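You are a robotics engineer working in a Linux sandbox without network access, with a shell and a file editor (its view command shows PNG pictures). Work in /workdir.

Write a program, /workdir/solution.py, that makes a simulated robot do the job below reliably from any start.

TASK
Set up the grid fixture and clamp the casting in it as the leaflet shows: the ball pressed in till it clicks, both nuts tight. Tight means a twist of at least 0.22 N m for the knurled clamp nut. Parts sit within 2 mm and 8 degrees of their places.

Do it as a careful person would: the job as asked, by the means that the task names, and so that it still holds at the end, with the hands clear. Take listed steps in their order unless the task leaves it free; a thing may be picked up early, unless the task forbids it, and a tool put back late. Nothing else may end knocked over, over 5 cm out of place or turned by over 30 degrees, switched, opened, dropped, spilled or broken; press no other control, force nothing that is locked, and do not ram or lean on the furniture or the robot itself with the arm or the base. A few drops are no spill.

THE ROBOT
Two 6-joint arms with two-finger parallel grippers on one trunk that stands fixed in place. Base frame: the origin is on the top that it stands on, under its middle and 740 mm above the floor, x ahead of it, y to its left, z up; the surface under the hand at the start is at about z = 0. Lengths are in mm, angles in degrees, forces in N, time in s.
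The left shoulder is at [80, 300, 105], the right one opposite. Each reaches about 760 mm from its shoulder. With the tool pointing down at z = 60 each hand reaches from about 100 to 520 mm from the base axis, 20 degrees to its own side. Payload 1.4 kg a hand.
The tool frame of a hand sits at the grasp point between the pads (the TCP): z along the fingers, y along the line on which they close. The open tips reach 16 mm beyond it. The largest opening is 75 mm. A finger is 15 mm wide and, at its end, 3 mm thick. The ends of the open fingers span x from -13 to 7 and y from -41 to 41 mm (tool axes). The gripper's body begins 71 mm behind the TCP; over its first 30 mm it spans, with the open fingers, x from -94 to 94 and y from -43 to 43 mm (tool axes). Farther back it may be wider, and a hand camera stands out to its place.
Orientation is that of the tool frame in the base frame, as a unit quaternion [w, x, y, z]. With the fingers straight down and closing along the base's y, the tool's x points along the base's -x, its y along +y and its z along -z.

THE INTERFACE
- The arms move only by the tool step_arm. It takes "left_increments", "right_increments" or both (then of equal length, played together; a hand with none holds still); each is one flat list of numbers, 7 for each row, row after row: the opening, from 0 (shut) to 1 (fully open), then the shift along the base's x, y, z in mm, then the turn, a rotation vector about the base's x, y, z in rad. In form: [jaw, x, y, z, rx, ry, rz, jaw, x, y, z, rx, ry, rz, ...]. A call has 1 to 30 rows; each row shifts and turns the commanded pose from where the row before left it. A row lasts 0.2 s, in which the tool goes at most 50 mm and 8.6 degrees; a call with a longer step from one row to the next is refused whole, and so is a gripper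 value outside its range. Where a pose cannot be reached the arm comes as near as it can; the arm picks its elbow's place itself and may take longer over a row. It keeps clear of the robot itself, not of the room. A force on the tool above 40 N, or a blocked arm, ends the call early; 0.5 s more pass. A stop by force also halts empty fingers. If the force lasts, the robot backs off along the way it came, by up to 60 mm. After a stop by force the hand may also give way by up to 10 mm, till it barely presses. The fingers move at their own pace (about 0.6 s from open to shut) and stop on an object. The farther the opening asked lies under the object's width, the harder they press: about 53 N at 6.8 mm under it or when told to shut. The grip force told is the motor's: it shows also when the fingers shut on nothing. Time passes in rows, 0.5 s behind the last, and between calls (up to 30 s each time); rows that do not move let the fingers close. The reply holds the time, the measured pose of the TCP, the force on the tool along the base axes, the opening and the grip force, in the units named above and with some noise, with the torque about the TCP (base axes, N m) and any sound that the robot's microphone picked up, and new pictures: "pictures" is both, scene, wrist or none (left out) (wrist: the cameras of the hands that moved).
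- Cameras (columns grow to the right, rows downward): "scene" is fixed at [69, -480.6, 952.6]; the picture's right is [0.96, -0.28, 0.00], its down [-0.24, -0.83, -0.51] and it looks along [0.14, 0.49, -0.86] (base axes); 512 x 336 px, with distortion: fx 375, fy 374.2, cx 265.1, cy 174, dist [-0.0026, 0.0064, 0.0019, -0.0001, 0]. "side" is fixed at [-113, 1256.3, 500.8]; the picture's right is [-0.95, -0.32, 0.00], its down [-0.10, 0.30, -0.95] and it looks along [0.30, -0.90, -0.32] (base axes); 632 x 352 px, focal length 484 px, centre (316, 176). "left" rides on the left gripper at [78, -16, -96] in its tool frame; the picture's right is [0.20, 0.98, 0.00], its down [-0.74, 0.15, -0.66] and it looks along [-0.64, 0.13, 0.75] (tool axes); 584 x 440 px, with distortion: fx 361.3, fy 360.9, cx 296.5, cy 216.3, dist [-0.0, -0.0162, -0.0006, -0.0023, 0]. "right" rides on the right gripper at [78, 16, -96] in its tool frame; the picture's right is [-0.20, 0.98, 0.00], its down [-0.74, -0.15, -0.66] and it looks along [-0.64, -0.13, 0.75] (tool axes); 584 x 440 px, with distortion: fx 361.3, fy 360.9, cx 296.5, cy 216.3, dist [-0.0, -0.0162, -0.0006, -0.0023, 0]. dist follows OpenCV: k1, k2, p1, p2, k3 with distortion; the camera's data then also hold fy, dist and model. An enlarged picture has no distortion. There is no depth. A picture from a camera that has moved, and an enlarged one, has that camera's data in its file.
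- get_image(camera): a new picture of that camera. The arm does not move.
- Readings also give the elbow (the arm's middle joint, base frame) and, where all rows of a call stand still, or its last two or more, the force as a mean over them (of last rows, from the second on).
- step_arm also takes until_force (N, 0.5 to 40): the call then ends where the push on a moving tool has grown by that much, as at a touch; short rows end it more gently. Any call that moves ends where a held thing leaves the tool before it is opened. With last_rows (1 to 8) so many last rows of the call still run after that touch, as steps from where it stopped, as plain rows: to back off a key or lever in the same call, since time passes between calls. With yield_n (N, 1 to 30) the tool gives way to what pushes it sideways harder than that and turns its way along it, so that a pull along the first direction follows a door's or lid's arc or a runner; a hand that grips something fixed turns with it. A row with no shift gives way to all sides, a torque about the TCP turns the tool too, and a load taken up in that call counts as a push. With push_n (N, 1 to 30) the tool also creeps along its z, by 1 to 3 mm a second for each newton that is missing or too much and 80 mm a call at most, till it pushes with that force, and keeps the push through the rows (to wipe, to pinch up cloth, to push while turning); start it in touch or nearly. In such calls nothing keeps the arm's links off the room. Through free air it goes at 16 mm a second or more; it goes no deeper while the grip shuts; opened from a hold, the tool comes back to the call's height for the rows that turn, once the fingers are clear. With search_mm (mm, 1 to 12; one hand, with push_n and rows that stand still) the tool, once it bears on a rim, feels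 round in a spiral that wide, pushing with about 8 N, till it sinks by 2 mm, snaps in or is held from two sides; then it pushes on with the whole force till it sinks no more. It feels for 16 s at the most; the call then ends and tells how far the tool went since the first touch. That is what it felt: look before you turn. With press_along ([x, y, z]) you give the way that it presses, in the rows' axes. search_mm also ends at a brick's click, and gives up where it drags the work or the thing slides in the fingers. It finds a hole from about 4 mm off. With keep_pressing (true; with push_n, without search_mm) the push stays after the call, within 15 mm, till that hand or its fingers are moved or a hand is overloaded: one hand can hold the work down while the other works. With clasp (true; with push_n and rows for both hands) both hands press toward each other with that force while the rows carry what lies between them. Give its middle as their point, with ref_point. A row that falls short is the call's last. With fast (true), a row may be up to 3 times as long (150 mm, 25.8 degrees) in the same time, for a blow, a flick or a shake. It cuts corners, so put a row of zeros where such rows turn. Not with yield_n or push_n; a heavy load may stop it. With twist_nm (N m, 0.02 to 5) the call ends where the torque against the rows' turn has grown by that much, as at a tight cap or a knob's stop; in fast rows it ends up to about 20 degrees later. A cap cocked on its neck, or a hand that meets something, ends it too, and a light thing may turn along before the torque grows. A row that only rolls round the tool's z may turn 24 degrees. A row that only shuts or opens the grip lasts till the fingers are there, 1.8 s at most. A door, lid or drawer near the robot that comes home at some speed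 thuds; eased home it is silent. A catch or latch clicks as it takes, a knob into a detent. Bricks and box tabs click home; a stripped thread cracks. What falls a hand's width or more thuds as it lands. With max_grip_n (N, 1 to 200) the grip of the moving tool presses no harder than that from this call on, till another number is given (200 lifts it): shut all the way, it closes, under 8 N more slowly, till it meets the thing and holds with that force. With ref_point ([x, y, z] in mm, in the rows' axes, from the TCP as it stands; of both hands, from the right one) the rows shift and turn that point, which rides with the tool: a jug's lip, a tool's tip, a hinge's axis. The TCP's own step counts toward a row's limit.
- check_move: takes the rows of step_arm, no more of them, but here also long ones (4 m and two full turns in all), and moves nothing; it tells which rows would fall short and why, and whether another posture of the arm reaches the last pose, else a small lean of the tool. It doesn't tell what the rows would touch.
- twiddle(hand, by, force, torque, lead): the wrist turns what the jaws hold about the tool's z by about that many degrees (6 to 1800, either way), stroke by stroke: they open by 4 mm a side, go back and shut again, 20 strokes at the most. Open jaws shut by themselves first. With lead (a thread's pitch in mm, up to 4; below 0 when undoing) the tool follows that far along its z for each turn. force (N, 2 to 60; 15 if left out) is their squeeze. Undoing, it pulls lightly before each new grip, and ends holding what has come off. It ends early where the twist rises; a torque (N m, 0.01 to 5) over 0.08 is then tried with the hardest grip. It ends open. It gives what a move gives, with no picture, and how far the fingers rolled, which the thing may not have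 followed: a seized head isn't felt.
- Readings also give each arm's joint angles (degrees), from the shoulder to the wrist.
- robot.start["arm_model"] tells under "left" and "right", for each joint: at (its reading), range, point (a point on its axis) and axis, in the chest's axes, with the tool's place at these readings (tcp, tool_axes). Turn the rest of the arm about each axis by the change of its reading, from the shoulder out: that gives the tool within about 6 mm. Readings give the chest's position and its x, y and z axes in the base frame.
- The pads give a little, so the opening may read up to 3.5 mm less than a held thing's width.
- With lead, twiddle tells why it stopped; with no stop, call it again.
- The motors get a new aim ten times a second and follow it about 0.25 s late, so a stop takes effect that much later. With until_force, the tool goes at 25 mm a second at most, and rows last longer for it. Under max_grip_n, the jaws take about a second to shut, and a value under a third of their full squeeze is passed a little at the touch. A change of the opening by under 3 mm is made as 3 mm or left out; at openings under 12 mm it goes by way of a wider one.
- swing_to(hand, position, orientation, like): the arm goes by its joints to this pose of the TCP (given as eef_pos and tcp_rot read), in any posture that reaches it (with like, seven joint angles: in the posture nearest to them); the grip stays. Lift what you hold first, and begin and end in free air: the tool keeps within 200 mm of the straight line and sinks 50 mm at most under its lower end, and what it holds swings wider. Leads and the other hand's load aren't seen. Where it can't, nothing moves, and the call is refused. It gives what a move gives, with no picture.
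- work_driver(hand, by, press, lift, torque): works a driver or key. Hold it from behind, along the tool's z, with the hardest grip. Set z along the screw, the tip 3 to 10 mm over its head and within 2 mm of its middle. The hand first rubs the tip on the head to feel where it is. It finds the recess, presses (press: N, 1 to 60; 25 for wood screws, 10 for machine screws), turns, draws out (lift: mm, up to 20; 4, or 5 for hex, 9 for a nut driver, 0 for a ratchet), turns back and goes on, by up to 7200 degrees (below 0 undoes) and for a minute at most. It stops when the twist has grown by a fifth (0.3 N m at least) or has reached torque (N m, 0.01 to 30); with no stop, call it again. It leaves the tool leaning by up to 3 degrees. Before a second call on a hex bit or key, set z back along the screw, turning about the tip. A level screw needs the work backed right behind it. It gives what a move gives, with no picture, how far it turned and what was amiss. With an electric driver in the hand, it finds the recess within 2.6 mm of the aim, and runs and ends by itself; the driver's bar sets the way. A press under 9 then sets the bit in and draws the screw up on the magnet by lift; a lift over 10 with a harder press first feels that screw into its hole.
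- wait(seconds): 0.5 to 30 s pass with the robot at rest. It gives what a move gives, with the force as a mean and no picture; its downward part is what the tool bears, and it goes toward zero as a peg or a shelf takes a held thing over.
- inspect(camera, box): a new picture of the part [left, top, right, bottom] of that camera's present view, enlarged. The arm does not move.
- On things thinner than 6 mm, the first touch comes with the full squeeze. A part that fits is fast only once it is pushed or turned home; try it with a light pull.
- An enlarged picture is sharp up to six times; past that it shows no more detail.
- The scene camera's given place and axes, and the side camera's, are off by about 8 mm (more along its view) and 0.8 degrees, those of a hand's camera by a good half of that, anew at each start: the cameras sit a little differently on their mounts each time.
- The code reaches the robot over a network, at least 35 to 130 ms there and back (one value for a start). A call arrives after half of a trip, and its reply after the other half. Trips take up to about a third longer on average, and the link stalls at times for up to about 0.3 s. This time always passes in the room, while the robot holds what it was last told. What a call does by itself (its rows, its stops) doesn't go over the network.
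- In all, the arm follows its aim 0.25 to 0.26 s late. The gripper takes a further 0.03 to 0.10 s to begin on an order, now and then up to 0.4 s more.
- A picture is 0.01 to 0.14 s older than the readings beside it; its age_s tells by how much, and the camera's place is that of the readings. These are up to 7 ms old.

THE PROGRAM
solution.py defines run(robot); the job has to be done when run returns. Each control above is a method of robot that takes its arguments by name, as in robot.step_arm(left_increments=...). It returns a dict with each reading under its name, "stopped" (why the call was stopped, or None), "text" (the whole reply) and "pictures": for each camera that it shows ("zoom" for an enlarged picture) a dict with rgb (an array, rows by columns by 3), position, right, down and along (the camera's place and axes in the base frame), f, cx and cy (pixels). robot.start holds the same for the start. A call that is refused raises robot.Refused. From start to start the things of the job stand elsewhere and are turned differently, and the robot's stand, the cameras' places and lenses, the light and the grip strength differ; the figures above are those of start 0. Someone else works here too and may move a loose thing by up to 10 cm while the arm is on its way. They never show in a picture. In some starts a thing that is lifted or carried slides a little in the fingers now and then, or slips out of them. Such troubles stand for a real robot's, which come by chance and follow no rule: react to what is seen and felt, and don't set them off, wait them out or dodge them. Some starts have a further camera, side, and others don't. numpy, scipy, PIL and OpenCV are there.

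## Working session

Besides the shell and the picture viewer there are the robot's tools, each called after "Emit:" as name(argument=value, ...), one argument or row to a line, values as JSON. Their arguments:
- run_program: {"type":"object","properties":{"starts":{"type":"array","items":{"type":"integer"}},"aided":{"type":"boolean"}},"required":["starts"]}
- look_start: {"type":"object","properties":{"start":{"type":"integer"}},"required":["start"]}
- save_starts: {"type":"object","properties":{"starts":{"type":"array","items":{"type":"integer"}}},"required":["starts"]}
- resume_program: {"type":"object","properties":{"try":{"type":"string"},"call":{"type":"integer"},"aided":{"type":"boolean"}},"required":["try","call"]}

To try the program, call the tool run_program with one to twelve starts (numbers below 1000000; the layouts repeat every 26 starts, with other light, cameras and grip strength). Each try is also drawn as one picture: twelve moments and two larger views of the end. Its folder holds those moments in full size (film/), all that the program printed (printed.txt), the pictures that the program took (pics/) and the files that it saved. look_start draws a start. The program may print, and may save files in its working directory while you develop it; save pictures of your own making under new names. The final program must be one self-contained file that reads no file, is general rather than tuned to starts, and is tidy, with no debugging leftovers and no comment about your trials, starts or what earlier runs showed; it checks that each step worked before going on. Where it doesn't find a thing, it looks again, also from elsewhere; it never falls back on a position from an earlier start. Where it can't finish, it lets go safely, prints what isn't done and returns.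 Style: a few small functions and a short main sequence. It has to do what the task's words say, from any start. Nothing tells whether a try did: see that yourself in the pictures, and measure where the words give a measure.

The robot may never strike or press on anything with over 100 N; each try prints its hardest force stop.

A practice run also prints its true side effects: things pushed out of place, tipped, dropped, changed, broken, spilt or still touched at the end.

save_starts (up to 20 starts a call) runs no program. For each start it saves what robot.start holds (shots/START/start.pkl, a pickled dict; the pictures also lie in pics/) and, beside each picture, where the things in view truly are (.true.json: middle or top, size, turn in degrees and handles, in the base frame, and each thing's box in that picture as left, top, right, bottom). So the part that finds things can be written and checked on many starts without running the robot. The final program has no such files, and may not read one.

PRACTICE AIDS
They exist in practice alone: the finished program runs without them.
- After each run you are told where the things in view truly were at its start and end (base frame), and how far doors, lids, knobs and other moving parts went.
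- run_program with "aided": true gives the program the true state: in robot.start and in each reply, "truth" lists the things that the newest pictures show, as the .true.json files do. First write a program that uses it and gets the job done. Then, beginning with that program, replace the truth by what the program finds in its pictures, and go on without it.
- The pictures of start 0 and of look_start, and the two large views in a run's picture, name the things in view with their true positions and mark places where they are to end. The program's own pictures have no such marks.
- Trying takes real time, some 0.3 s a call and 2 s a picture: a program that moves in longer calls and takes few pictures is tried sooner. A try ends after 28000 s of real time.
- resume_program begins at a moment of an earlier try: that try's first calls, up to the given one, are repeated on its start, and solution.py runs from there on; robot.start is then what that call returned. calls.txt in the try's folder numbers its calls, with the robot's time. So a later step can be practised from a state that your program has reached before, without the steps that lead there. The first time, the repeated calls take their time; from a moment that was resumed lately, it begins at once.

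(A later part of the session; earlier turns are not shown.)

View /workdir/pics/m.png

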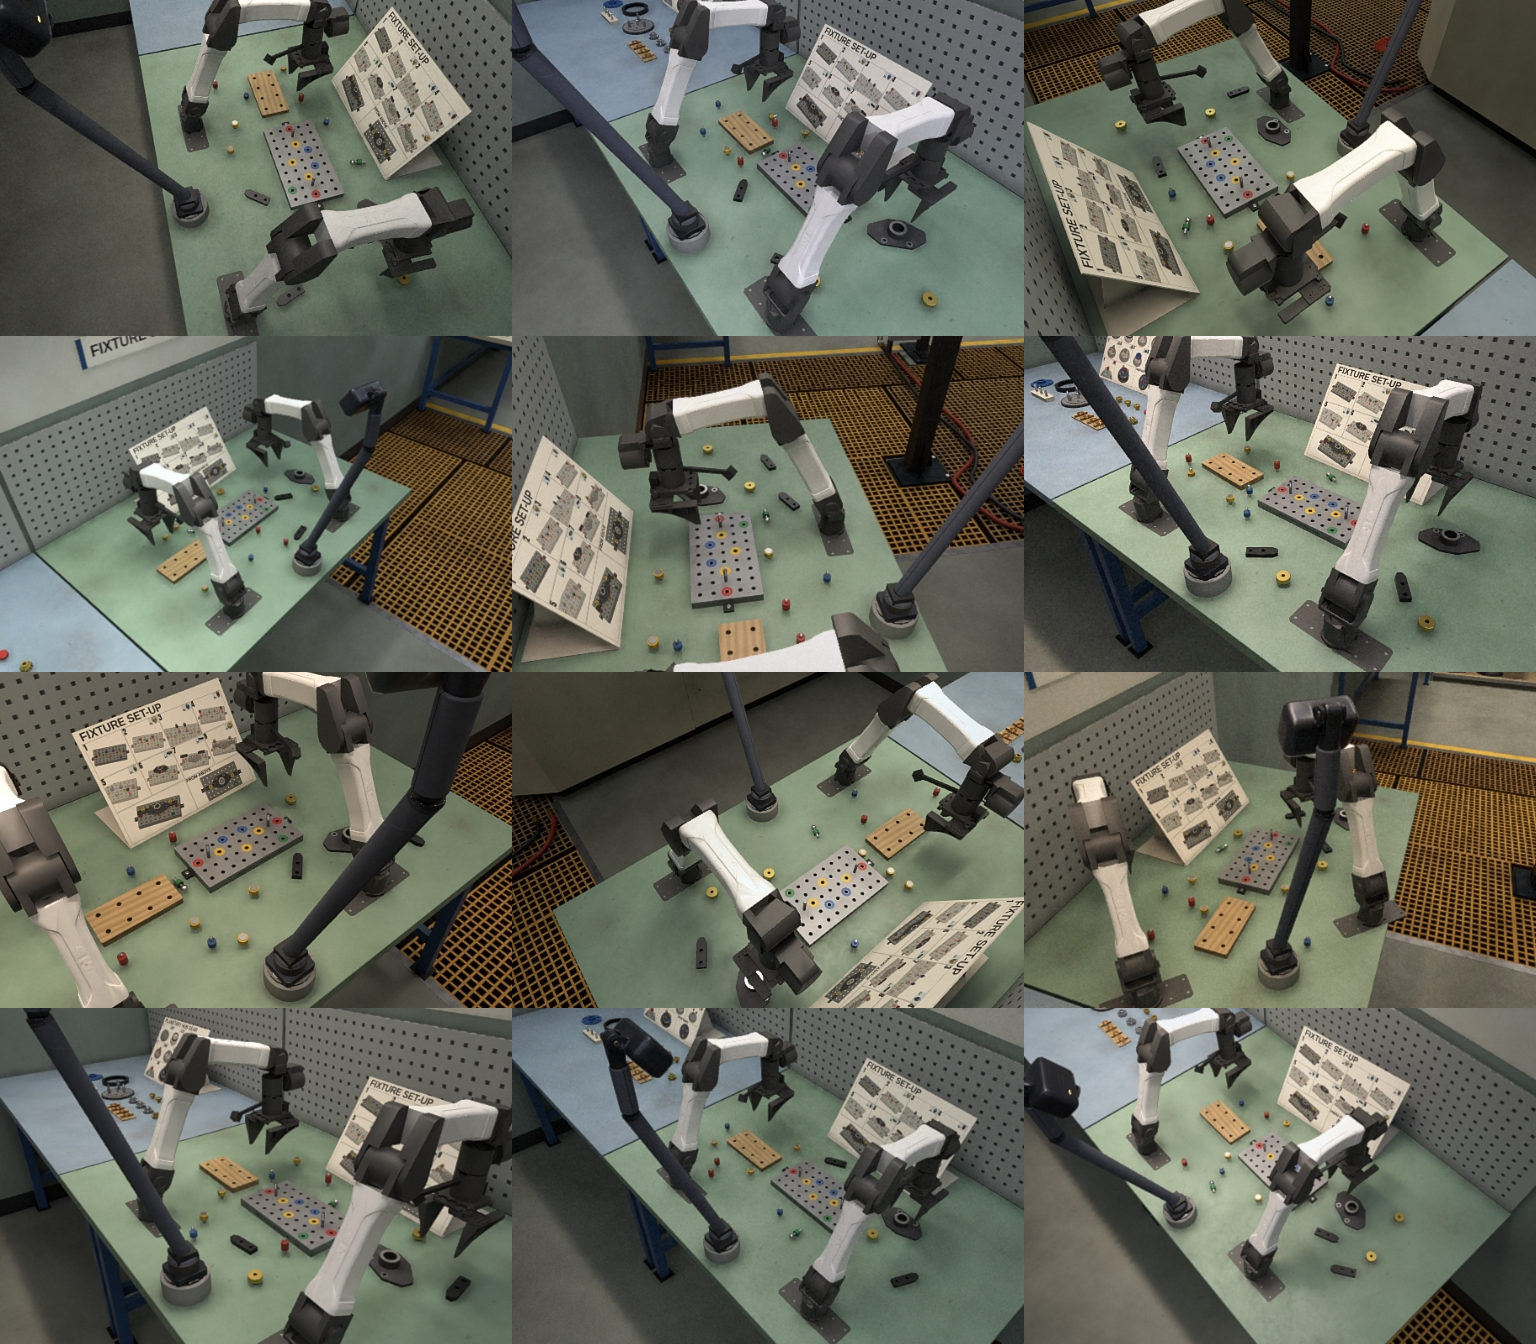

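```bash
cd /workdir; cat > solution.py <<'E'
import numpy as np
def run(robot):
    r=robot.inspect(camera='scene',box=[70,25,270,175])
    for b in [[75,50,160,110],[150,25,240,85],[90,85,180,145],[165,55,255,115],[110,115,200,175],[180,85,265,145]]:
        r=robot.inspect(camera='scene',box=b)
E
```

```text
(no output)
```

Emit:
run_program(
  starts=[6],
)

```text
start 6: the program ran to its end; ended at 0 s after 7 calls; force stops 0; side effects: none; picture: runs/003_start6/film.png
truly, at the start (base frame, mm): yellow rest pad middle [115.0, 25.0, 14.0], turned 105.0 degrees; yellow rest pad middle [210.0, 81.0, 14.0], turned 104.0 degrees; yellow rest pad middle [205.0, -70.0, 14.0], turned 7.0 degrees; blue locating pin middle [146.0, 80.0, 21.0], turned 37.0 degrees; blue locating pin middle [426.0, 121.0, 21.0], turned 119.0 degrees; red heel post middle [462.0, -11.0, 22.0], turned -168.0 degrees; red heel post middle [221.0, 238.0, 22.0], turned -98.0 degrees; bearing cover casting middle [197.0, -370.0, 13.0], turned -105.0 degrees; black strap clamp middle [106.0, -495.0, 6.0], turned -175.0 degrees; black strap clamp middle [209.0, -203.0, 6.0], turned -43.0 degrees; green tooling ball middle [330.0, 48.0, 9.0], turned 96.0 degrees; knurled clamp nut middle [404.0, -348.0, 10.0], turned 114.0 degrees; knurled clamp nut middle [387.0, -565.0, 10.0], turned 5.0 degrees; locator block middle [330.0, 160.0, 9.0], turned -90.0 degrees; fixture leaflet middle [622.0, -118.0, 133.0], turned -85.0 degrees
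truly, at the end (base frame, mm): yellow rest pad middle [115.0, 25.0, 14.0], turned 105.0 degrees; yellow rest pad middle [210.0, 81.0, 14.0], turned 104.0 degrees; yellow rest pad middle [205.0, -70.0, 14.0], turned 7.0 degrees; blue locating pin middle [146.0, 80.0, 21.0], turned 37.0 degrees; blue locating pin middle [426.0, 121.0, 21.0], turned 119.0 degrees; red heel post middle [462.0, -11.0, 22.0], turned -168.0 degrees; red heel post middle [221.0, 238.0, 22.0], turned -98.0 degrees; bearing cover casting middle [197.0, -370.0, 13.0], turned -105.0 degrees; black strap clamp middle [106.0, -495.0, 6.0], turned -175.0 degrees; black strap clamp middle [209.0, -203.0, 6.0], turned -43.0 degrees; green tooling ball middle [330.0, 48.0, 9.0], turned 96.0 degrees; knurled clamp nut middle [404.0, -348.0, 10.0], turned 114.0 degrees; knurled clamp nut middle [387.0, -565.0, 10.0], turned 5.0 degrees; locator block middle [330.0, 160.0, 9.0], turned -90.0 degrees; fixture leaflet middle [622.0, -118.0, 133.0], turned -85.0 degrees
```

```bash
cd /workdir; python3 - <<'E'
from PIL import Image
ims=[Image.open(f'/workdir/runs/003_start6/pics/00{s}_zoom.png') for s in range(2,8)]
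W=Image.new('RGB',(512*3,336*2))
for i,m in enumerate(ims): W.paste(m,(i//2*512,i%2*336))
W.save('/workdir/pics/m.png')
E
```

```text
(no output)
```

View /workdir/pics/m.png

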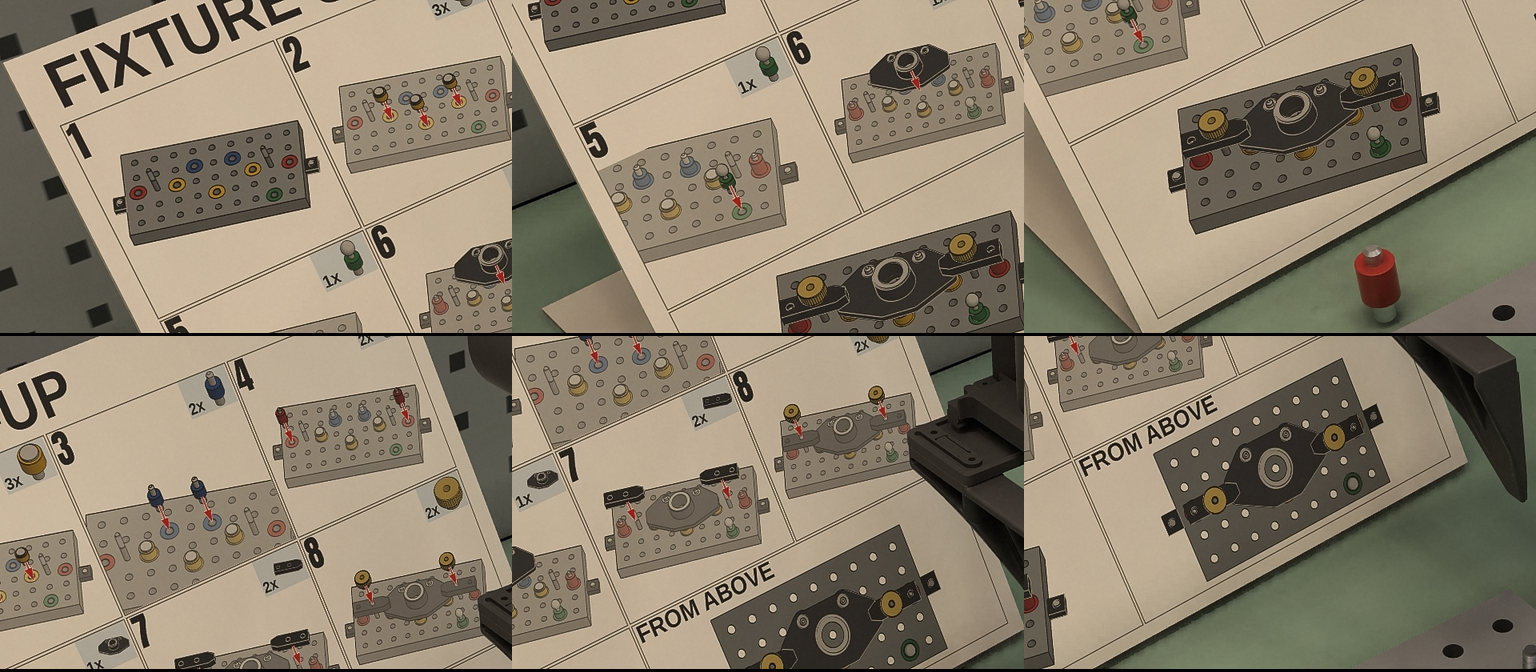

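```bash
mkdir -p /workdir/dev; cd /workdir; cat > dev/base0.py <<'E'
import numpy as np, pickle, time
from scipy.spatial.transform import Rotation as Rot
def qR(q): return Rot.from_quat([q[1],q[2],q[3],q[0]]).as_matrix()
DOWN=np.diag([-1.,1,-1])
def toolR(yaw,pitch=0,roll=0):
    return Rot.from_euler('z',yaw,degrees=True).as_matrix()@DOWN@Rot.from_euler('yx',[pitch,roll],degrees=True).as_matrix()
LOG=[]
class A:
    def __init__(s,robot,h):
        s.r=robot;s.h=h;s.last=robot.start;s.jaw=1
    def pose(s):
        return np.array(s.last[s.h+'_eef_pos']),qR(s.last[s.h+'_tcp_rot'])
    def rel(s,d,w=(0,0,0),pic='none',still=1,n=None,**k):
        d=np.array(d,float);w=np.array(w,float)
        n=n or int(max(1,np.ceil(np.linalg.norm(d)/30),np.ceil(np.degrees(np.linalg.norm(w))/8)))
        rows=[[s.jaw,*(d/n),*(w/n)]]*n+[[s.jaw,0,0,0,0,0,0]]*still
        s.last=s.r.step_arm(**{s.h+'_increments':[float(v) for r in rows for v in r]},pictures=pic,**k)
        s.log(d,w)
        return s.last
    def log(s,d=None,w=None):
        L=s.last
        LOG.append(dict(h=s.h,d=d,w=w,**{k:v for k,v in L.items() if k!='truth'}))
        print(s.h,None if d is None else np.round(d,1),L['time_s'],L[s.h+'_eef_pos'],L[s.h+'_tcp_rot'],L[s.h+'_joint angles'],L[s.h+'_wrist_force'],L['stopped'])
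    def go(s,p,R,**k):
        p0,R0=s.pose()
        return s.rel(np.array(p)-p0,Rot.from_matrix(R@R0.T).as_rotvec(),**k)
def save(): pickle.dump(LOG,open('log.pkl','wb'))
E
cat dev/base0.py - > solution.py <<'E'
def run(robot):
    L=A(robot,'left');R=A(robot,'right')
    robot.inspect(camera='side',box=[160,90,300,215])
    r=L.rel([0,0,0],still=2);print(r['text'])
    for d in [[0,0,20],[0,0,0],[0,0,-1],[0,0,-1],[0,0,-1],[0,0,-2],[0,0,-5],[1,0,0],[1,0,0],[1,0,0],[2,0,0],[-1,0,0],[-1,0,0],[-1,0,0],[-2,0,0],[0,1,0],[0,1,0],[0,1,0],[0,2,0],[0,-1,0],[0,-1,0],[0,-1,0],[0,-2,0]]:
        L.rel(d)
    L.go([370,60,150],toolR(0),pic='wrist')
    L.go([370,60,150],toolR(0),pic='wrist')
    robot.inspect(camera='side',box=[200,90,340,215])
    L.go([370,60,150],toolR(-90),pic='wrist')
    robot.inspect(camera='side',box=[200,90,340,215])
    L.jaw=0
    L.go([370,60,150],toolR(-90),pic='wrist',still=4)
    robot.inspect(camera='side',box=[200,90,340,215])
    print(robot.check_move(left_increments=[1,300,0,0,0,0,0])['text'])
    save()
E
```

```text
(no output)
```

Emit:
run_program(
  starts=[0],
  aided=true,
)

```text
start 0: the program ran to its end; ended at 30 s after 33 calls; force stops 0; side effects: none; picture: runs/004_start0/film.png
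truly, at the start (base frame, mm): yellow rest pad middle [415.0, 449.0, 14.0], turned -64.0 degrees; yellow rest pad middle [190.0, 254.0, 14.0], turned -18.0 degrees; yellow rest pad middle [154.0, 162.0, 14.0], turned 31.0 degrees; blue locating pin middle [473.0, 181.0, 21.0], turned 113.0 degrees; blue locating pin middle [255.0, 358.0, 21.0], turned 153.0 degrees; red heel post middle [428.0, 298.0, 22.0], turned -160.0 degrees; red heel post middle [166.0, 434.0, 22.0], turned -19.0 degrees; bearing cover casting middle [490.0, -173.0, 13.0], turned 104.0 degrees; black strap clamp middle [194.0, -298.0, 6.0], turned -164.0 degrees; black strap clamp middle [189.0, -10.0, 6.0], turned 139.0 degrees; green tooling ball middle [514.0, 18.0, 9.0], turned 165.0 degrees; knurled clamp nut middle [359.0, -123.0, 10.0], turned 37.0 degrees; knurled clamp nut middle [482.0, -339.0, 10.0], turned -157.0 degrees; locator block middle [330.0, 360.0, 9.0], turned -90.0 degrees; fixture leaflet middle [662.0, 151.0, 133.0], turned -89.0 degrees
truly, at the end (base frame, mm): yellow rest pad middle [415.0, 449.0, 14.0], turned -64.0 degrees; yellow rest pad middle [190.0, 254.0, 14.0], turned -18.0 degrees; yellow rest pad middle [154.0, 162.0, 14.0], turned 31.0 degrees; blue locating pin middle [473.0, 181.0, 21.0], turned 113.0 degrees; blue locating pin middle [255.0, 358.0, 21.0], turned 153.0 degrees; red heel post middle [428.0, 298.0, 22.0], turned -160.0 degrees; red heel post middle [166.0, 434.0, 22.0], turned -19.0 degrees; bearing cover casting middle [490.0, -173.0, 13.0], turned 104.0 degrees; black strap clamp middle [194.0, -298.0, 6.0], turned -164.0 degrees; black strap clamp middle [189.0, -10.0, 6.0], turned 139.0 degrees; green tooling ball middle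 [514.0, 18.0, 9.0], turned 165.0 degrees; knurled clamp nut middle [359.0, -123.0, 10.0], turned 37.0 degrees; knurled clamp nut middle [482.0, -339.0, 10.0], turned -157.0 degrees; fixture leaflet middle [662.0, 151.0, 133.0], turned -89.0 degrees; locator block middle [330.0, 360.0, 9.0], turned -90.0 degrees
] 12.3 [399.2, 294.8, 136.3] [-0.007, 0.0, 1.0, -0.005] [0.6, 26.1, 0.0, 69.9, 84.7, 89.4, 0.6] [-3.8, -0.5, -1.0] None
left [-1.  0.  0.] 13.3 [399.3, 294.9, 136.3] [-0.006, -0.001, 1.0, -0.005] [0.5, 26.1, 0.0, 69.9, 84.7, 89.4, 0.6] [-1.6, 0.3, 0.4] None
left [-1.  0.  0.] 14.3 [399.2, 294.5, 136.2] [-0.006, 0.0, 1.0, -0.005] [0.6, 26.1, 0.0, 70.0, 84.6, 89.4, 0.6] [1.0, 0.4, 1.2] None
left [-1.  0.  0.] 15.3 [398.2, 294.1, 135.5] [-0.008, 0.0, 1.0, -0.005] [0.6, 26.1, 0.0, 70.2, 84.6, 89.4, 0.6] [0.3, 0.0, 0.3] None
left [-2.  0.  0.] 16.3 [396.7, 294.3, 134.0] [-0.011, 0.0, 1.0, -0.005] [0.6, 26.0, 0.0, 70.7, 84.6, 89.4, 0.6] [3.1, -0.4, 0.3] None
left [0. 1. 0.] 17.3 [396.7, 294.6, 134.0] [-0.011, -0.001, 1.0, -0.005] [0.5, 26.0, 0.0, 70.7, 84.6, 89.4, 0.6] [1.1, -0.7, 1.0] None
left [0. 1. 0.] 18.3 [396.3, 295.2, 133.5] [-0.012, -0.001, 1.0, -0.004] [0.5, 26.0, 0.0, 70.8, 84.5, 89.4, 0.6] [2.9, 0.1, 0.8] None
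left [0. 1. 0.] 19.3 [396.3, 295.4, 133.5] [-0.012, -0.001, 1.0, -0.004] [0.5, 26.0, 0.0, 70.8, 84.6, 89.4, 0.6] [1.5, -0.3, 0.1] None
left [0. 2. 0.] 20.3 [396.3, 297.5, 133.4] [-0.012, -0.001, 1.0, -0.004] [0.1, 26.0, 0.0, 70.9, 84.5, 89.4, 0.3] [3.0, -0.2, 0.9] None
left [ 0. -1.  0.] 21.3 [396.2, 297.3, 133.4] [-0.012, -0.001, 1.0, -0.004] [0.1, 26.0, 0.0, 70.9, 84.5, 89.4, 0.3] [2.5, -0.8, 1.8] None
left [ 0. -1.  0.] 22.3 [395.9, 297.0, 133.1] [-0.013, -0.001, 1.0, -0.005] [0.2, 26.0, 0.0, 71.0, 84.5, 89.4, 0.3] [2.8, -0.2, 1.8] None
left [ 0. -1.  0.] 23.3 [395.7, 296.5, 133.1] [-0.013, 0.0, 1.0, -0.005] [0.3, 26.0, 0.0, 71.0, 84.5, 89.4, 0.3] [2.0, -0.3, 0.9] None
left [ 0. -2.  0.] 24.3 [396.2, 295.5, 133.0] [-0.012, 0.001, 1.0, -0.005] [0.4, 26.0, 0.0, 71.0, 84.4, 89.4, 0.3] [3.5, -0.3, 2.1] None
left [ -26.2 -235.5   17. ] 26.3 [374.9, 119.2, 146.6] [0.006, -0.001, 1.0, -0.009] [26.5, 29.7, 0.0, 61.9, 87.3, 89.4, 26.6] [-3.0, 2.2, -1.4] None
left [ -4.9 -59.2   3.4] 27.1 [372.6, 110.3, 147.2] [0.007, 0.0, 1.0, -0.01] [27.7, 30.1, 0.0, 61.2, 87.5, 89.3, 27.8] [-2.1, 0.4, -1.3] None
left [ -2.6 -50.3   2.8] 28.2 [371.9, 104.2, 145.3] [0.011, 0.09, 0.996, -0.007] [29.7, 31.4, 0.0, 59.5, 87.6, 89.7, 19.4] [-1.2, 0.7, -0.9] None
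left [ -1.9 -44.2   4.7] 29.3 [369.6, 99.4, 143.4] [0.011, 0.195, 0.981, -0.007] [31.7, 32.1, 0.0, 58.8, 87.7, 89.7, 9.3] [-3.0, 2.5, -1.8] None
left hand would fall short: row 1 (row 1: joint 4 at its end (1 is at the shoulder); short by 296.0 mm and 0.0 degrees; no clear posture reaches the last pose from here)
```

```bash
cd /workdir; d=$(ls -d runs/* | tail -1); cat $d/printed.txt; ls $d $d/pics
```

```text
left [0. 0. 0.] 1.3 [396.4, 294.5, 124.7] [-0.008, 0.0, 1.0, -0.005] [0.6, 25.3, 0.0, 73.8, 81.7, 89.4, 0.6] [-0.2, -0.1, -0.5] None
time_s: 1.3
left_eef_pos: [396.4, 294.5, 124.7]
left_tcp_rot: [-0.008, 0.0, 1.0, -0.005]
left_wrist_force: [-0.2, -0.1, -0.5]
left_mean force: [0.01, -0.21, 0.12]
left_wrist_torque: [-0.01, -0.01, 0.02]
left_grip_width: 75.0
left_grip_force: 0.0
left_joint angles: [0.6, 25.3, 0.0, 73.8, 81.7, 89.4, 0.6]
left_elbow: [193.0, 299.1, 343.9]
right_eef_pos: [397.2, -294.7, 128.9]
right_tcp_rot: [-0.012, -0.011, 1.0, 0.008]
right_wrist_force: [0.1, 0.3, 0.1]
right_mean force: [-0.1, 0.16, 0.05]
right_wrist_torque: [0.02, 0.0, 0.02]
right_grip_width: 75.0
right_grip_force: 0.0
right_joint angles: [0.6, 26.0, 0.0, 71.9, 83.4, 89.2, -0.7]
right_elbow: [196.2, -299.2, 342.0]
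left joints allow a turn about the tool's z of: [120.0, -120.0]
chest position: [0.0, -0.0, 105.1]
chest axes: [[1.0, 0.0, 0.0], [0.0, 1.0, 0.0], [0.0, 0.0, 1.0]]
left [ 0.  0. 20.] 2.3 [396.1, 294.4, 144.1] [-0.004, 0.0, 1.0, -0.005] [0.6, 25.4, 0.0, 69.1, 85.9, 89.4, 0.6] [-3.3, 0.0, -1.8] None
left [0. 0. 0.] 3.3 [396.2, 294.4, 144.1] [-0.004, 0.0, 1.0, -0.005] [0.6, 25.4, 0.0, 69.1, 85.9, 89.4, 0.6] [-2.5, -0.2, -1.7] None
left [ 0.  0. -1.] 4.3 [396.3, 294.4, 144.0] [-0.004, 0.0, 1.0, -0.005] [0.6, 25.4, 0.0, 69.1, 85.9, 89.4, 0.6] [-2.5, -0.6, -1.2] None
left [ 0.  0. -1.] 5.3 [396.5, 294.2, 144.0] [-0.003, 0.0, 1.0, -0.005] [0.6, 25.4, 0.0, 69.2, 85.9, 89.4, 0.6] [-1.2, 0.4, -0.7] None
left [ 0.  0. -1.] 6.3 [396.4, 294.2, 144.0] [-0.003, 0.0, 1.0, -0.005] [0.6, 25.4, 0.0, 69.2, 85.9, 89.4, 0.6] [-0.5, 0.2, -0.3] None
left [ 0.  0. -2.] 7.3 [396.3, 294.6, 142.8] [-0.004, 0.0, 1.0, -0.005] [0.6, 25.4, 0.0, 69.5, 85.6, 89.4, 0.6] [1.4, -0.1, 0.7] None
left [ 0.  0. -5.] 8.3 [395.9, 294.6, 137.2] [-0.007, 0.0, 1.0, -0.005] [0.6, 25.3, 0.0, 70.8, 84.6, 89.4, 0.6] [1.5, -0.2, 1.9] None
left [1. 0. 0.] 9.3 [396.0, 294.5, 137.2] [-0.007, 0.0, 1.0, -0.005] [0.6, 25.4, 0.0, 70.8, 84.6, 89.4, 0.6] [-1.2, 0.3, -0.6] None
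left [1. 0. 0.] 10.2 [396.0, 294.6, 136.7] [-0.008, 0.0, 1.0, -0.005] [0.6, 25.5, 0.0, 70.7, 84.7, 89.4, 0.6] [-3.5, -0.6, -2.2] None
left [1. 0. 0.] 11.2 [396.1, 294.7, 136.7] [-0.008, 0.0, 1.0, -0.005] [0.6, 25.5, 0.0, 70.7, 84.7, 89.4, 0.6] [-2.8, -0.4, -1.2] None
left [2. 0. 0.] 12.3 [399.2, 294.8, 136.3] [-0.007, 0.0, 1.0, -0.005] [0.6, 26.1, 0.0, 69.9, 84.7, 89.4, 0.6] [-3.8, -0.5, -1.0] None
left [-1.  0.  0.] 13.3 [399.3, 294.9, 136.3] [-0.006, -0.001, 1.0, -0.005] [0.5, 26.1, 0.0, 69.9, 84.7, 89.4, 0.6] [-1.6, 0.3, 0.4] None
left [-1.  0.  0.] 14.3 [399.2, 294.5, 136.2] [-0.006, 0.0, 1.0, -0.005] [0.6, 26.1, 0.0, 70.0, 84.6, 89.4, 0.6] [1.0, 0.4, 1.2] None
left [-1.  0.  0.] 15.3 [398.2, 294.1, 135.5] [-0.008, 0.0, 1.0, -0.005] [0.6, 26.1, 0.0, 70.2, 84.6, 89.4, 0.6] [0.3, 0.0, 0.3] None
left [-2.  0.  0.] 16.3 [396.7, 294.3, 134.0] [-0.011, 0.0, 1.0, -0.005] [0.6, 26.0, 0.0, 70.7, 84.6, 89.4, 0.6] [3.1, -0.4, 0.3] None
left [0. 1. 0.] 17.3 [396.7, 294.6, 134.0] [-0.011, -0.001, 1.0, -0.005] [0.5, 26.0, 0.0, 70.7, 84.6, 89.4, 0.6] [1.1, -0.7, 1.0] None
left [0. 1. 0.] 18.3 [396.3, 295.2, 133.5] [-0.012, -0.001, 1.0, -0.004] [0.5, 26.0, 0.0, 70.8, 84.5, 89.4, 0.6] [2.9, 0.1, 0.8] None
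left [0. 1. 0.] 19.3 [396.3, 295.4, 133.5] [-0.012, -0.001, 1.0, -0.004] [0.5, 26.0, 0.0, 70.8, 84.6, 89.4, 0.6] [1.5, -0.3, 0.1] None
left [0. 2. 0.] 20.3 [396.3, 297.5, 133.4] [-0.012, -0.001, 1.0, -0.004] [0.1, 26.0, 0.0, 70.9, 84.5, 89.4, 0.3] [3.0, -0.2, 0.9] None
left [ 0. -1.  0.] 21.3 [396.2, 297.3, 133.4] [-0.012, -0.001, 1.0, -0.004] [0.1, 26.0, 0.0, 70.9, 84.5, 89.4, 0.3] [2.5, -0.8, 1.8] None
left [ 0. -1.  0.] 22.3 [395.9, 297.0, 133.1] [-0.013, -0.001, 1.0, -0.005] [0.2, 26.0, 0.0, 71.0, 84.5, 89.4, 0.3] [2.8, -0.2, 1.8] None
left [ 0. -1.  0.] 23.3 [395.7, 296.5, 133.1] [-0.013, 0.0, 1.0, -0.005] [0.3, 26.0, 0.0, 71.0, 84.5, 89.4, 0.3] [2.0, -0.3, 0.9] None
left [ 0. -2.  0.] 24.3 [396.2, 295.5, 133.0] [-0.012, 0.001, 1.0, -0.005] [0.4, 26.0, 0.0, 71.0, 84.4, 89.4, 0.3] [3.5, -0.3, 2.1] None
left [ -26.2 -235.5   17. ] 26.3 [374.9, 119.2, 146.6] [0.006, -0.001, 1.0, -0.009] [26.5, 29.7, 0.0, 61.9, 87.3, 89.4, 26.6] [-3.0, 2.2, -1.4] None
left [ -4.9 -59.2   3.4] 27.1 [372.6, 110.3, 147.2] [0.007, 0.0, 1.0, -0.01] [27.7, 30.1, 0.0, 61.2, 87.5, 89.3, 27.8] [-2.1, 0.4, -1.3] None
left [ -2.6 -50.3   2.8] 28.2 [371.9, 104.2, 145.3] [0.011, 0.09, 0.996, -0.007] [29.7, 31.4, 0.0, 59.5, 87.6, 89.7, 19.4] [-1.2, 0.7, -0.9] None
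left [ -1.9 -44.2   4.7] 29.3 [369.6, 99.4, 143.4] [0.011, 0.195, 0.981, -0.007] [31.7, 32.1, 0.0, 58.8, 87.7, 89.7, 9.3] [-3.0, 2.5, -1.8] None
left hand would fall short: row 1 (row 1: joint 4 at its end (1 is at the shoulder); short by 296.0 mm and 0.0 degrees; no clear posture reaches the last pose from here)
runs/004_start0:
calls.txt
film
film.png
log.pkl
pics
printed.txt
solution.py

runs/004_start0/pics:
000_left.json
000_left.png
000_right.json
000_right.png
000_scene.json
000_scene.png
000_side.json
000_side.png
001_zoom.json
001_zoom.png
030_left.json
030_left.png
031_left.json
031_left.png
032_zoom.json
032_zoom.png
033_left.json
033_left.png
035_zoom.json
035_zoom.png
036_left.json
036_left.png
037_zoom.json
037_zoom.png
```

```bash
cd /workdir; cat > dev/mont.py <<'E'
import sys
from PIL import Image
def mont(files,cols,out='/workdir/pics/m.png',scale=1):
    ims=[Image.open(f).convert('RGB') if isinstance(f,str) else Image.fromarray(f) for f in files]
    if scale!=1: ims=[m.resize((int(m.width*scale),int(m.height*scale)),Image.LANCZOS) for m in ims]
    w=max(m.width for m in ims);h=max(m.height for m in ims)
    W=Image.new('RGB',(w*cols,h*((len(ims)+cols-1)//cols)))
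    for i,m in enumerate(ims): W.paste(m,(i%cols*w,i//cols*h))
    W.save(out)
if __name__=='__main__':
    mont(sys.argv[3:],int(sys.argv[1]),scale=float(sys.argv[2]))
E
d=runs/004_start0/pics; python3 dev/mont.py 2 1 $d/001_zoom.png $d/037_zoom.png $d/033_left.png $d/036_left.png
```

```text
(no output)
```

View /workdir/pics/m.png

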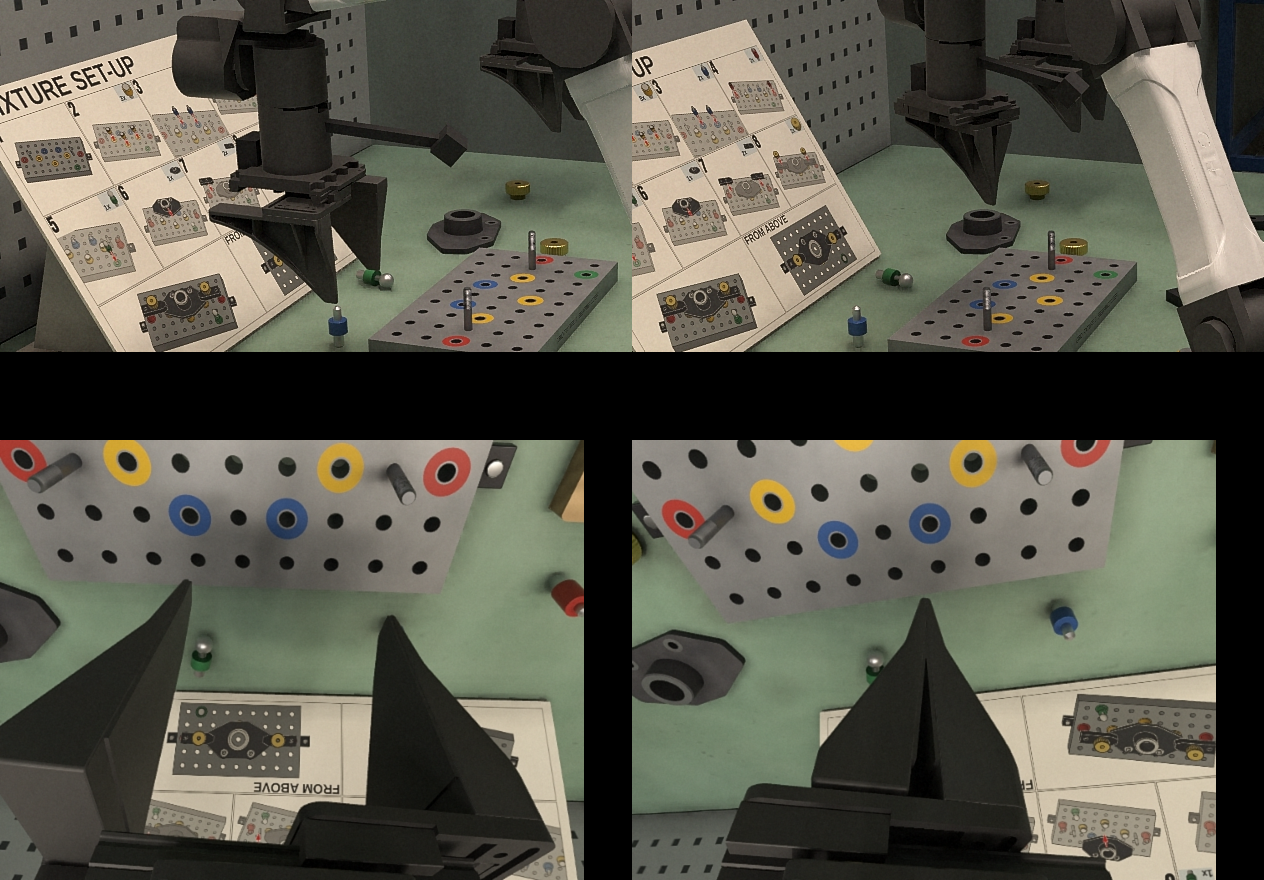

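```bash
cd /workdir; cat > dev/kin0.py <<'E'
import numpy as np,pickle
from scipy.spatial.transform import Rotation as Rot
from base0 import *
J=[0,1,3,4,5,6]
class Kin:
    def __init__(s,start,h):
        m=start['arm_model'][h]
        s.at=np.radians(np.array(m['at'])[J]);s.rng=np.radians(np.array(m['range'])[J])
        s.pt=np.array(m['point'])[J]+start['chest position'];s.ax=np.array(m['axis'])[J]
        s.ax/=np.linalg.norm(s.ax,axis=1)[:,None]
        s.p=np.array(m['tcp'])+start['chest position'];s.R=np.array(m['tool_axes']).T
    def fk(s,q):
        R=np.eye(3);t=np.zeros(3);A=[];P=[]
        for i in range(6):
            A.append(R@s.ax[i]);P.append(R@s.pt[i]+t)
            Ri=Rot.from_rotvec(s.ax[i]*(q[i]-s.at[i])).as_matrix()
            t=t+R@(s.pt[i]-Ri@s.pt[i]);R=R@Ri
        return R@s.p+t,R@s.R,np.array(A),np.array(P)
if __name__=='__main__':
    np.set_printoptions(precision=2,suppress=True,linewidth=150)
    st=pickle.load(open('../shots/0/start.pkl','rb'))
    K=Kin(st,'left')
    for L in pickle.load(open('../runs/004_start0/log.pkl','rb'))[-6:]:
        p,R,_,_=K.fk(np.radians(np.array(L['left_joint angles'])[J]))
        print(p-L['left_eef_pos'],np.degrees(Rot.from_matrix(R@qR(L['left_tcp_rot']).T).as_rotvec()))
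    for s in [0,1,13,14]:
      st=pickle.load(open(f'../shots/{s}/start.pkl','rb'))
      for h in ['left','right']:
        K=Kin(st,h)
        p,R,A,P=K.fk(np.radians([0,0,90,90,90,0]))
        print(s,h,p,R.ravel(),'\n',A.ravel(),'\n',P.ravel())
E
cd dev; python3 kin0.py
```

```text
[ 0.22 -0.24 -0.1 ] [-0.02  0.01  0.  ]
[ 0.13  0.18 -0.09] [-0.02  0.03  0.02]
[ 0.08 -0.23  0.14] [-0.   -0.03 -0.03]
[-0.09  0.12 -0.1 ] [-0.04  0.07  0.08]
[ 0.3  -0.13  0.03] [-0.1   0.03  0.01]
[-0.14  0.07  0.21] [0.04 0.05 0.07]
0 left [280.96 300.01 188.77] [-1.  0.  0.  0.  1. -0. -0. -0. -1.] 
 [ 0.  0. -1.  0.  1.  0.  0.  1.  0.  0.  1.  0.  1. -0.  0. -0.  0.  1.] 
 [ 60.   300.    64.2   80.   299.99 105.1   79.98 299.99 369.16 324.99 300.   429.17 364.49 299.97 355.14 325.01 300.02 319.85]
0 right [ 280.94 -300.05  188.86] [-1.  0. -0.  0.  1. -0.  0. -0. -1.] 
 [ 0.  0.  1.  0.  1.  0.  0.  1.  0.  0.  1.  0. -1.  0.  0. -0. -0. -1.] 
 [  60.   -300.     64.2    80.   -299.99  105.1    80.02 -299.95  369.11  324.99 -299.97  429.13  364.48 -300.02  355.11  324.98 -299.96  319.8 ]
1 left [281.05 299.85 188.78] [-1.  0.  0.  0.  1.  0. -0.  0. -1.] 
 [ 0.  0. -1. -0.  1.  0. -0.  1.  0. -0.  1.  0.  1.  0.  0. -0. -0.  1.] 
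 [ 60.1  299.8   64.1   80.1  299.79 105.    80.1  299.82 369.03 325.04 299.75 429.05 364.53 299.81 355.1  325.08 299.79 319.75]
1 right [ 281.1  -300.19  188.7 ] [-1.  0. -0. -0.  1. -0.  0. -0. -1.] 
 [ 0.  0.  1. -0.  1.  0. -0.  1.  0. -0.  1.  0. -1. -0.  0. -0. -0. -1.] 
 [  60.1  -300.2    64.1    80.1  -300.15  105.     80.11 -300.15  369.05  325.13 -300.18  428.96  364.59 -300.17  355.02  325.07 -300.16  319.72]
13 left [281.26 300.04 188.61] [-1. -0.  0.  0.  1.  0. -0.  0. -1.] 
 [ 0.  0. -1. -0.  1.  0. -0.  1.  0. -0.  1.  0.  1. -0.  0. -0. -0.  1.] 
 [ 60.2  300.1   64.    80.24 300.06 104.9   80.14 300.09 368.88 325.14 300.07 428.92 364.65 300.09 354.89 325.21 300.09 319.61]
13 right [ 281.13 -299.87  188.62] [-1.  0. -0.  0.  1.  0.  0.  0. -1.] 
 [ 0.  0.  1.  0.  1.  0.  0.  1.  0.  0.  1.  0. -1.  0.  0. -0.  0. -1.] 
 [  60.2  -299.9    64.     80.2  -299.89  104.9    80.16 -299.85  368.95  325.17 -299.88  428.94  364.71 -299.93  354.89  325.19 -299.85  319.62]
14 left [280.99 300.02 188.84] [-1.  0.  0. -0.  1. -0. -0. -0. -1.] 
 [ 0.  0. -1.  0.  1.  0.  0.  1. -0.  0.  1. -0.  1. -0.  0. -0.  0.  1.] 
 [ 60.   300.    64.2   80.   300.   105.1   79.98 299.99 369.18 325.02 300.   429.12 364.45 299.99 355.12 324.98 299.97 319.82]
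14 right [ 281.   -300.01  188.84] [-1.  0.  0.  0.  1.  0. -0. -0. -1.] 
 [ 0.  0.  1.  0.  1.  0.  0.  1.  0.  0.  1.  0. -1.  0. -0.  0.  0. -1.] 
 [  60.   -300.     64.2    80.   -299.96  105.1    79.91 -300.    369.15  324.92 -299.97  429.14  364.45 -299.98  355.14  324.96 -299.97  319.81]
```

```bash
cd /workdir/dev; cat > kin1.py <<'E'
import numpy as np
from base0 import *
LIM=np.radians([[-148,148],[-88,118],[2,175],[-88,88],[-88,88],[-118,118]])
def rx(a): c,s=np.cos(a),np.sin(a);return np.array([[1,0,0],[0,c,-s],[0,s,c]])
def ry(a): c,s=np.cos(a),np.sin(a);return np.array([[c,0,s],[0,1,0],[-s,0,c]])
def rz(a): c,s=np.cos(a),np.sin(a);return np.array([[c,-s,0],[s,c,0],[0,0,1]])
def fk(side,q):
    # own joint convention: yaw, three pitches, side swing, roll
    R=rz(q[0]);p=np.array([60,300*side,105.])+R@[20,0,0]
    R=R@ry(q[1]);p=p+R@[0,0,264]
    R=R@ry(q[2]);p=p+R@[-60,0,245]
    R=R@ry(q[3]);p=p+R@[0,0,74]
    R=R@rx(q[4])@rz(q[5])
    return p+R@[44,0,166.3],R
def ik(side,p,R):
    w=p-R@[44,0,166.3]-[60,300*side,105]
    q0=np.arctan2(w[1],w[0]);M=rz(-q0)@R
    pitch=np.arctan2(M[0,2],M[2,2])%(2*np.pi);q4=np.arcsin(-M[1,2]);q5=np.arctan2(M[1,0],M[1,1])
    r=np.hypot(w[0],w[1])-20-74*np.sin(pitch);z=w[2]-74*np.cos(pitch)
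    l2=np.hypot(60,245);c=(r*r+z*z-264**2-l2**2)/(2*264*l2)
    if abs(c)>1: return None
    e=np.arccos(c);q1=np.arctan2(r,z)-np.arctan2(l2*np.sin(e),264+l2*c);q2=e+np.arctan2(60,245)
    return np.array([q0,q1,q2,pitch-q1-q2,q4,q5])
def margin(side,p,R):
    q=ik(side,np.array(p,float),R)
    if q is None: return -99
    return np.degrees(min((q-LIM[:,0]).min(),(LIM[:,1]-q).min()))
if __name__=='__main__':
    import pickle
    np.set_printoptions(precision=1,suppress=True,linewidth=150)
    for L in pickle.load(open('../runs/004_start0/log.pkl','rb'))[-2:]:
        q=ik(1,np.array(L['left_eef_pos']),qR(L['left_tcp_rot']));print(np.degrees(q),L['left_joint angles'],fk(1,q)[0],L['left_eef_pos'])
    st=pickle.load(open('../shots/0/start.pkl','rb'))
    print(np.degrees(ik(-1,np.array(st['right_eef_pos']),qR(st['right_tcp_rot']))),st['right_joint angles'])
    for pitch in [20,10,0,-10,-20,-30,-40]:
      for roll in [0,90]:
        out=[]
        for z in [15,50,80,120,160,200,250]:
            R=ry(np.radians(pitch))@toolR(roll)
            ok=[r for r in range(0,800,2) if margin(1,[60+r,300,z],R)>3]
            out.append((z,(min(ok),max(ok)) if ok else None))
        print(pitch,roll,out)
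E
python3 kin1.py
```

```text
[-29.7  31.3  59.6  87.6   0.2 -19.4] [29.7, 31.4, 0.0, 59.5, 87.6, 89.7, 19.4] [371.9 104.2 145.3] [371.9, 104.2, 145.3]
[-31.7  32.1  58.9  87.6   0.3  -9.2] [31.7, 32.1, 0.0, 58.8, 87.7, 89.7, 9.3] [369.6  99.4 143.4] [369.6, 99.4, 143.4]
[ 0.5 26.1 71.8 83.5 -0.8 -0.7] [0.5, 26.0, 0.0, 71.9, 83.4, 89.2, -0.7]
20 0 [(15, (0, 344)), (50, (0, 310)), (80, (24, 264)), (120, None), (160, None), (200, None), (250, None)]
20 90 [(15, (0, 370)), (50, (20, 328)), (80, (88, 268)), (120, None), (160, None), (200, None), (250, None)]
10 0 [(15, (0, 408)), (50, (0, 380)), (80, (28, 346)), (120, (102, 272)), (160, None), (200, None), (250, None)]
10 90 [(15, (0, 444)), (50, (22, 414)), (80, (68, 378)), (120, (162, 288)), (160, None), (200, None), (250, None)]
0 0 [(15, (0, 464)), (50, (6, 444)), (80, (30, 420)), (120, (76, 374)), (160, (166, 286)), (200, None), (250, None)]
0 90 [(15, (0, 506)), (50, (24, 486)), (80, (60, 462)), (120, (112, 416)), (160, (204, 326)), (200, None), (250, None)]
-10 0 [(15, (4, 510)), (50, (18, 498)), (80, (34, 482)), (120, (64, 452)), (160, (110, 404)), (200, (204, 312)), (250, None)]
-10 90 [(15, (0, 554)), (50, (38, 542)), (80, (60, 528)), (120, (94, 498)), (160, (138, 456)), (200, (216, 380)), (250, None)]
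-20 0 [(15, (20, 554)), (50, (26, 542)), (80, (36, 528)), (120, (56, 508)), (160, (84, 480)), (200, (130, 434)), (250, None)]
-20 90 [(15, (0, 598)), (50, (58, 586)), (80, (72, 574)), (120, (92, 556)), (160, (116, 530)), (200, (152, 492)), (250, (240, 404))]
-30 0 [(15, (64, 598)), (50, (46, 586)), (80, (46, 574)), (120, (50, 556)), (160, (68, 532)), (200, (96, 502)), (250, (150, 448))]
-30 90 [(15, (22, 640)), (50, (78, 630)), (80, (90, 620)), (120, (102, 602)), (160, (114, 582)), (200, (132, 554)), (250, (168, 510))]
-40 0 [(15, (110, 642)), (50, (92, 632)), (80, (74, 620)), (120, (74, 604)), (160, (74, 582)), (200, (74, 554)), (250, (104, 512))]
-40 90 [(15, (46, 680)), (50, (96, 672)), (80, (108, 662)), (120, (118, 648)), (160, (126, 630)), (200, (134, 606)), (250, (150, 568))]
```

```bash
cd /workdir; cat > dev/base1.py <<'E'
import numpy as np, pickle, time
from scipy.spatial.transform import Rotation as Rot
def qR(q): return Rot.from_quat([q[1],q[2],q[3],q[0]]).as_matrix()
DOWN=np.diag([-1.,1,-1])
LIM=np.radians([[-148,148],[-88,118],[2,175],[-88,88],[-88,88],[-118,118]])
def rx(a): c,s=np.cos(a),np.sin(a);return np.array([[1,0,0],[0,c,-s],[0,s,c]])
def ry(a): c,s=np.cos(a),np.sin(a);return np.array([[c,0,s],[0,1,0],[-s,0,c]])
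def rz(a): c,s=np.cos(a),np.sin(a);return np.array([[c,-s,0],[s,c,0],[0,0,1]])
rad=np.radians
def toolR(yaw,pitch=0,roll=0): return rz(rad(yaw))@ry(rad(-pitch))@DOWN@rx(rad(roll))
def fk(side,q):
    R=rz(q[0]);p=np.array([60,300*side,105.])+R@[20,0,0]
    R=R@ry(q[1]);p=p+R@[0,0,264]
    R=R@ry(q[2]);p=p+R@[-60,0,245]
    R=R@ry(q[3]);p=p+R@[0,0,74]
    R=R@rx(q[4])@rz(q[5])
    return p+R@[44,0,166.3],R
def ik(side,p,R):
    w=p-R@[44,0,166.3]-[60,300*side,105]
    q0=np.arctan2(w[1],w[0]);M=rz(-q0)@R
    pitch=np.arctan2(M[0,2],M[2,2])%(2*np.pi);q4=np.arcsin(-M[1,2]);q5=np.arctan2(M[1,0],M[1,1])
    r=np.hypot(w[0],w[1])-20-74*np.sin(pitch);z=w[2]-74*np.cos(pitch)
    l2=np.hypot(60,245);c=(r*r+z*z-264**2-l2**2)/(2*264*l2)
    if abs(c)>1: return None
    e=np.arccos(c);q1=np.arctan2(r,z)-np.arctan2(l2*np.sin(e),264+l2*c);q2=e+np.arctan2(60,245)
    return np.array([q0,q1,q2,pitch-q1-q2,q4,q5])
def margin(side,p,R):
    q=ik(side,np.array(p,float),R)
    if q is None: return -99
    return np.degrees(min((q-LIM[:,0]).min(),(LIM[:,1]-q).min()))
LOG=[]
class A:
    def __init__(s,robot,h):
        s.r=robot;s.h=h;s.last=robot.start;s.jaw=1;s.side=1 if h=='left' else -1
        s.cmd=s.pose()
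    def pose(s):
        return np.array(s.last[s.h+'_eef_pos']),qR(s.last[s.h+'_tcp_rot'])
    def play(s,poses,pic='none',tag='',**k):
        rows=[]
        for p,R in poses:
            rows.append([s.jaw,*(p-s.cmd[0]),*Rot.from_matrix(R@s.cmd[1].T).as_rotvec()]);s.cmd=(p,R)
        while rows:
            s.last=s.r.step_arm(**{s.h+'_increments':[float(v) for r in rows[:30] for v in r]},pictures=pic if len(rows)<=30 else 'none',**k)
            rows=rows[30:]
        s.log(tag)
        return s.last
    def log(s,tag=''):
        L=s.last
        LOG.append(dict(h=s.h,tag=tag,cmd=s.cmd,**L))
        p,R=s.pose()
        print(tag,s.h,L['time_s'],p,'err',np.round(p-s.cmd[0],1),np.round(np.degrees(Rot.from_matrix(R@s.cmd[1].T).as_rotvec()),1),'F',L[s.h+'_wrist_force'],'w',L[s.h+'_grip_width'],L[s.h+'_grip_force'],L['stopped'],[l for l in L['text'].split('\n') if not l.startswith(('left','right','time','chest'))])
    def goq(s,q1,still=1,**k):
        q0=ik(s.side,*s.cmd)
        n=2
        while True:
            P=[fk(s.side,q0+(q1-q0)*t) for t in np.linspace(0,1,n)]
            if all(np.linalg.norm(a[0]-b[0])<40 and Rot.from_matrix(a[1]@b[1].T).magnitude()<.14 for a,b in zip(P,P[1:])): break
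            n+=1
        return s.play(P[1:]+[P[-1]]*still,**k)
    def go(s,p,R,**k):
        assert margin(s.side,p,R)>0,(p,margin(s.side,p,R))
        return s.goq(ik(s.side,np.array(p,float),R),**k)
    def line(s,d,step=10,still=1,**k):
        d=np.array(d,float);n=max(1,int(np.ceil(np.linalg.norm(d)/step)));p,R=s.cmd
        return s.play([(p+d*(i+1)/n,R) for i in range(n)]+[(p+d,R)]*still,**k)
    def zoom(s,u,v,z=4,tag='zoom'):
        w,h=292/z,220/z;u=np.clip(u,w,584-w);v=np.clip(v,h,440-h)
        r=s.r.inspect(camera=s.h,box=[int(u-w),int(v-h),int(u+w),int(v+h)])
        LOG.append(dict(h=s.h,tag=tag,cmd=s.cmd,**{**s.last,**r}))
        return r
def save(): pickle.dump(LOG,open('log.pkl','wb'))
E
cat dev/base1.py - > solution.py <<'E'
def run(robot):
    L=A(robot,'left');R=A(robot,'right')
    rng=np.random.default_rng(1)
    CAM=np.array([78,0,-96.])
    for arm,ctr in [(L,[330,110,20]),(R,[330,30,20])]:
        home=arm.cmd
        n=0;poses=[]
        while n<26:
            Rt=toolR(rng.uniform(-180,180),rng.uniform(-35,30),rng.uniform(-20,20))
            look=Rt@np.array([-.36,0,.93])
            tgt=np.array(ctr)+[rng.uniform(-40,40),rng.uniform(-70,70),0]
            p=tgt-look*rng.uniform(190,300)-Rt@CAM
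            if p[2]<100 or margin(arm.side,p,Rt)<5 or p[0]>450 or (p+Rt@[-90,0,-71])[2]<110 or (p+Rt@[90,0,-90])[2]<110: continue
            poses.append((p,Rt));n+=1
        poses.sort(key=lambda a:ik(arm.side,*a)[5])
        for p,Rt in poses:
            arm.go(p,Rt,pic='wrist',tag='cal')
        arm.go(*home)
    save()
E
```

```text
(no output)
```

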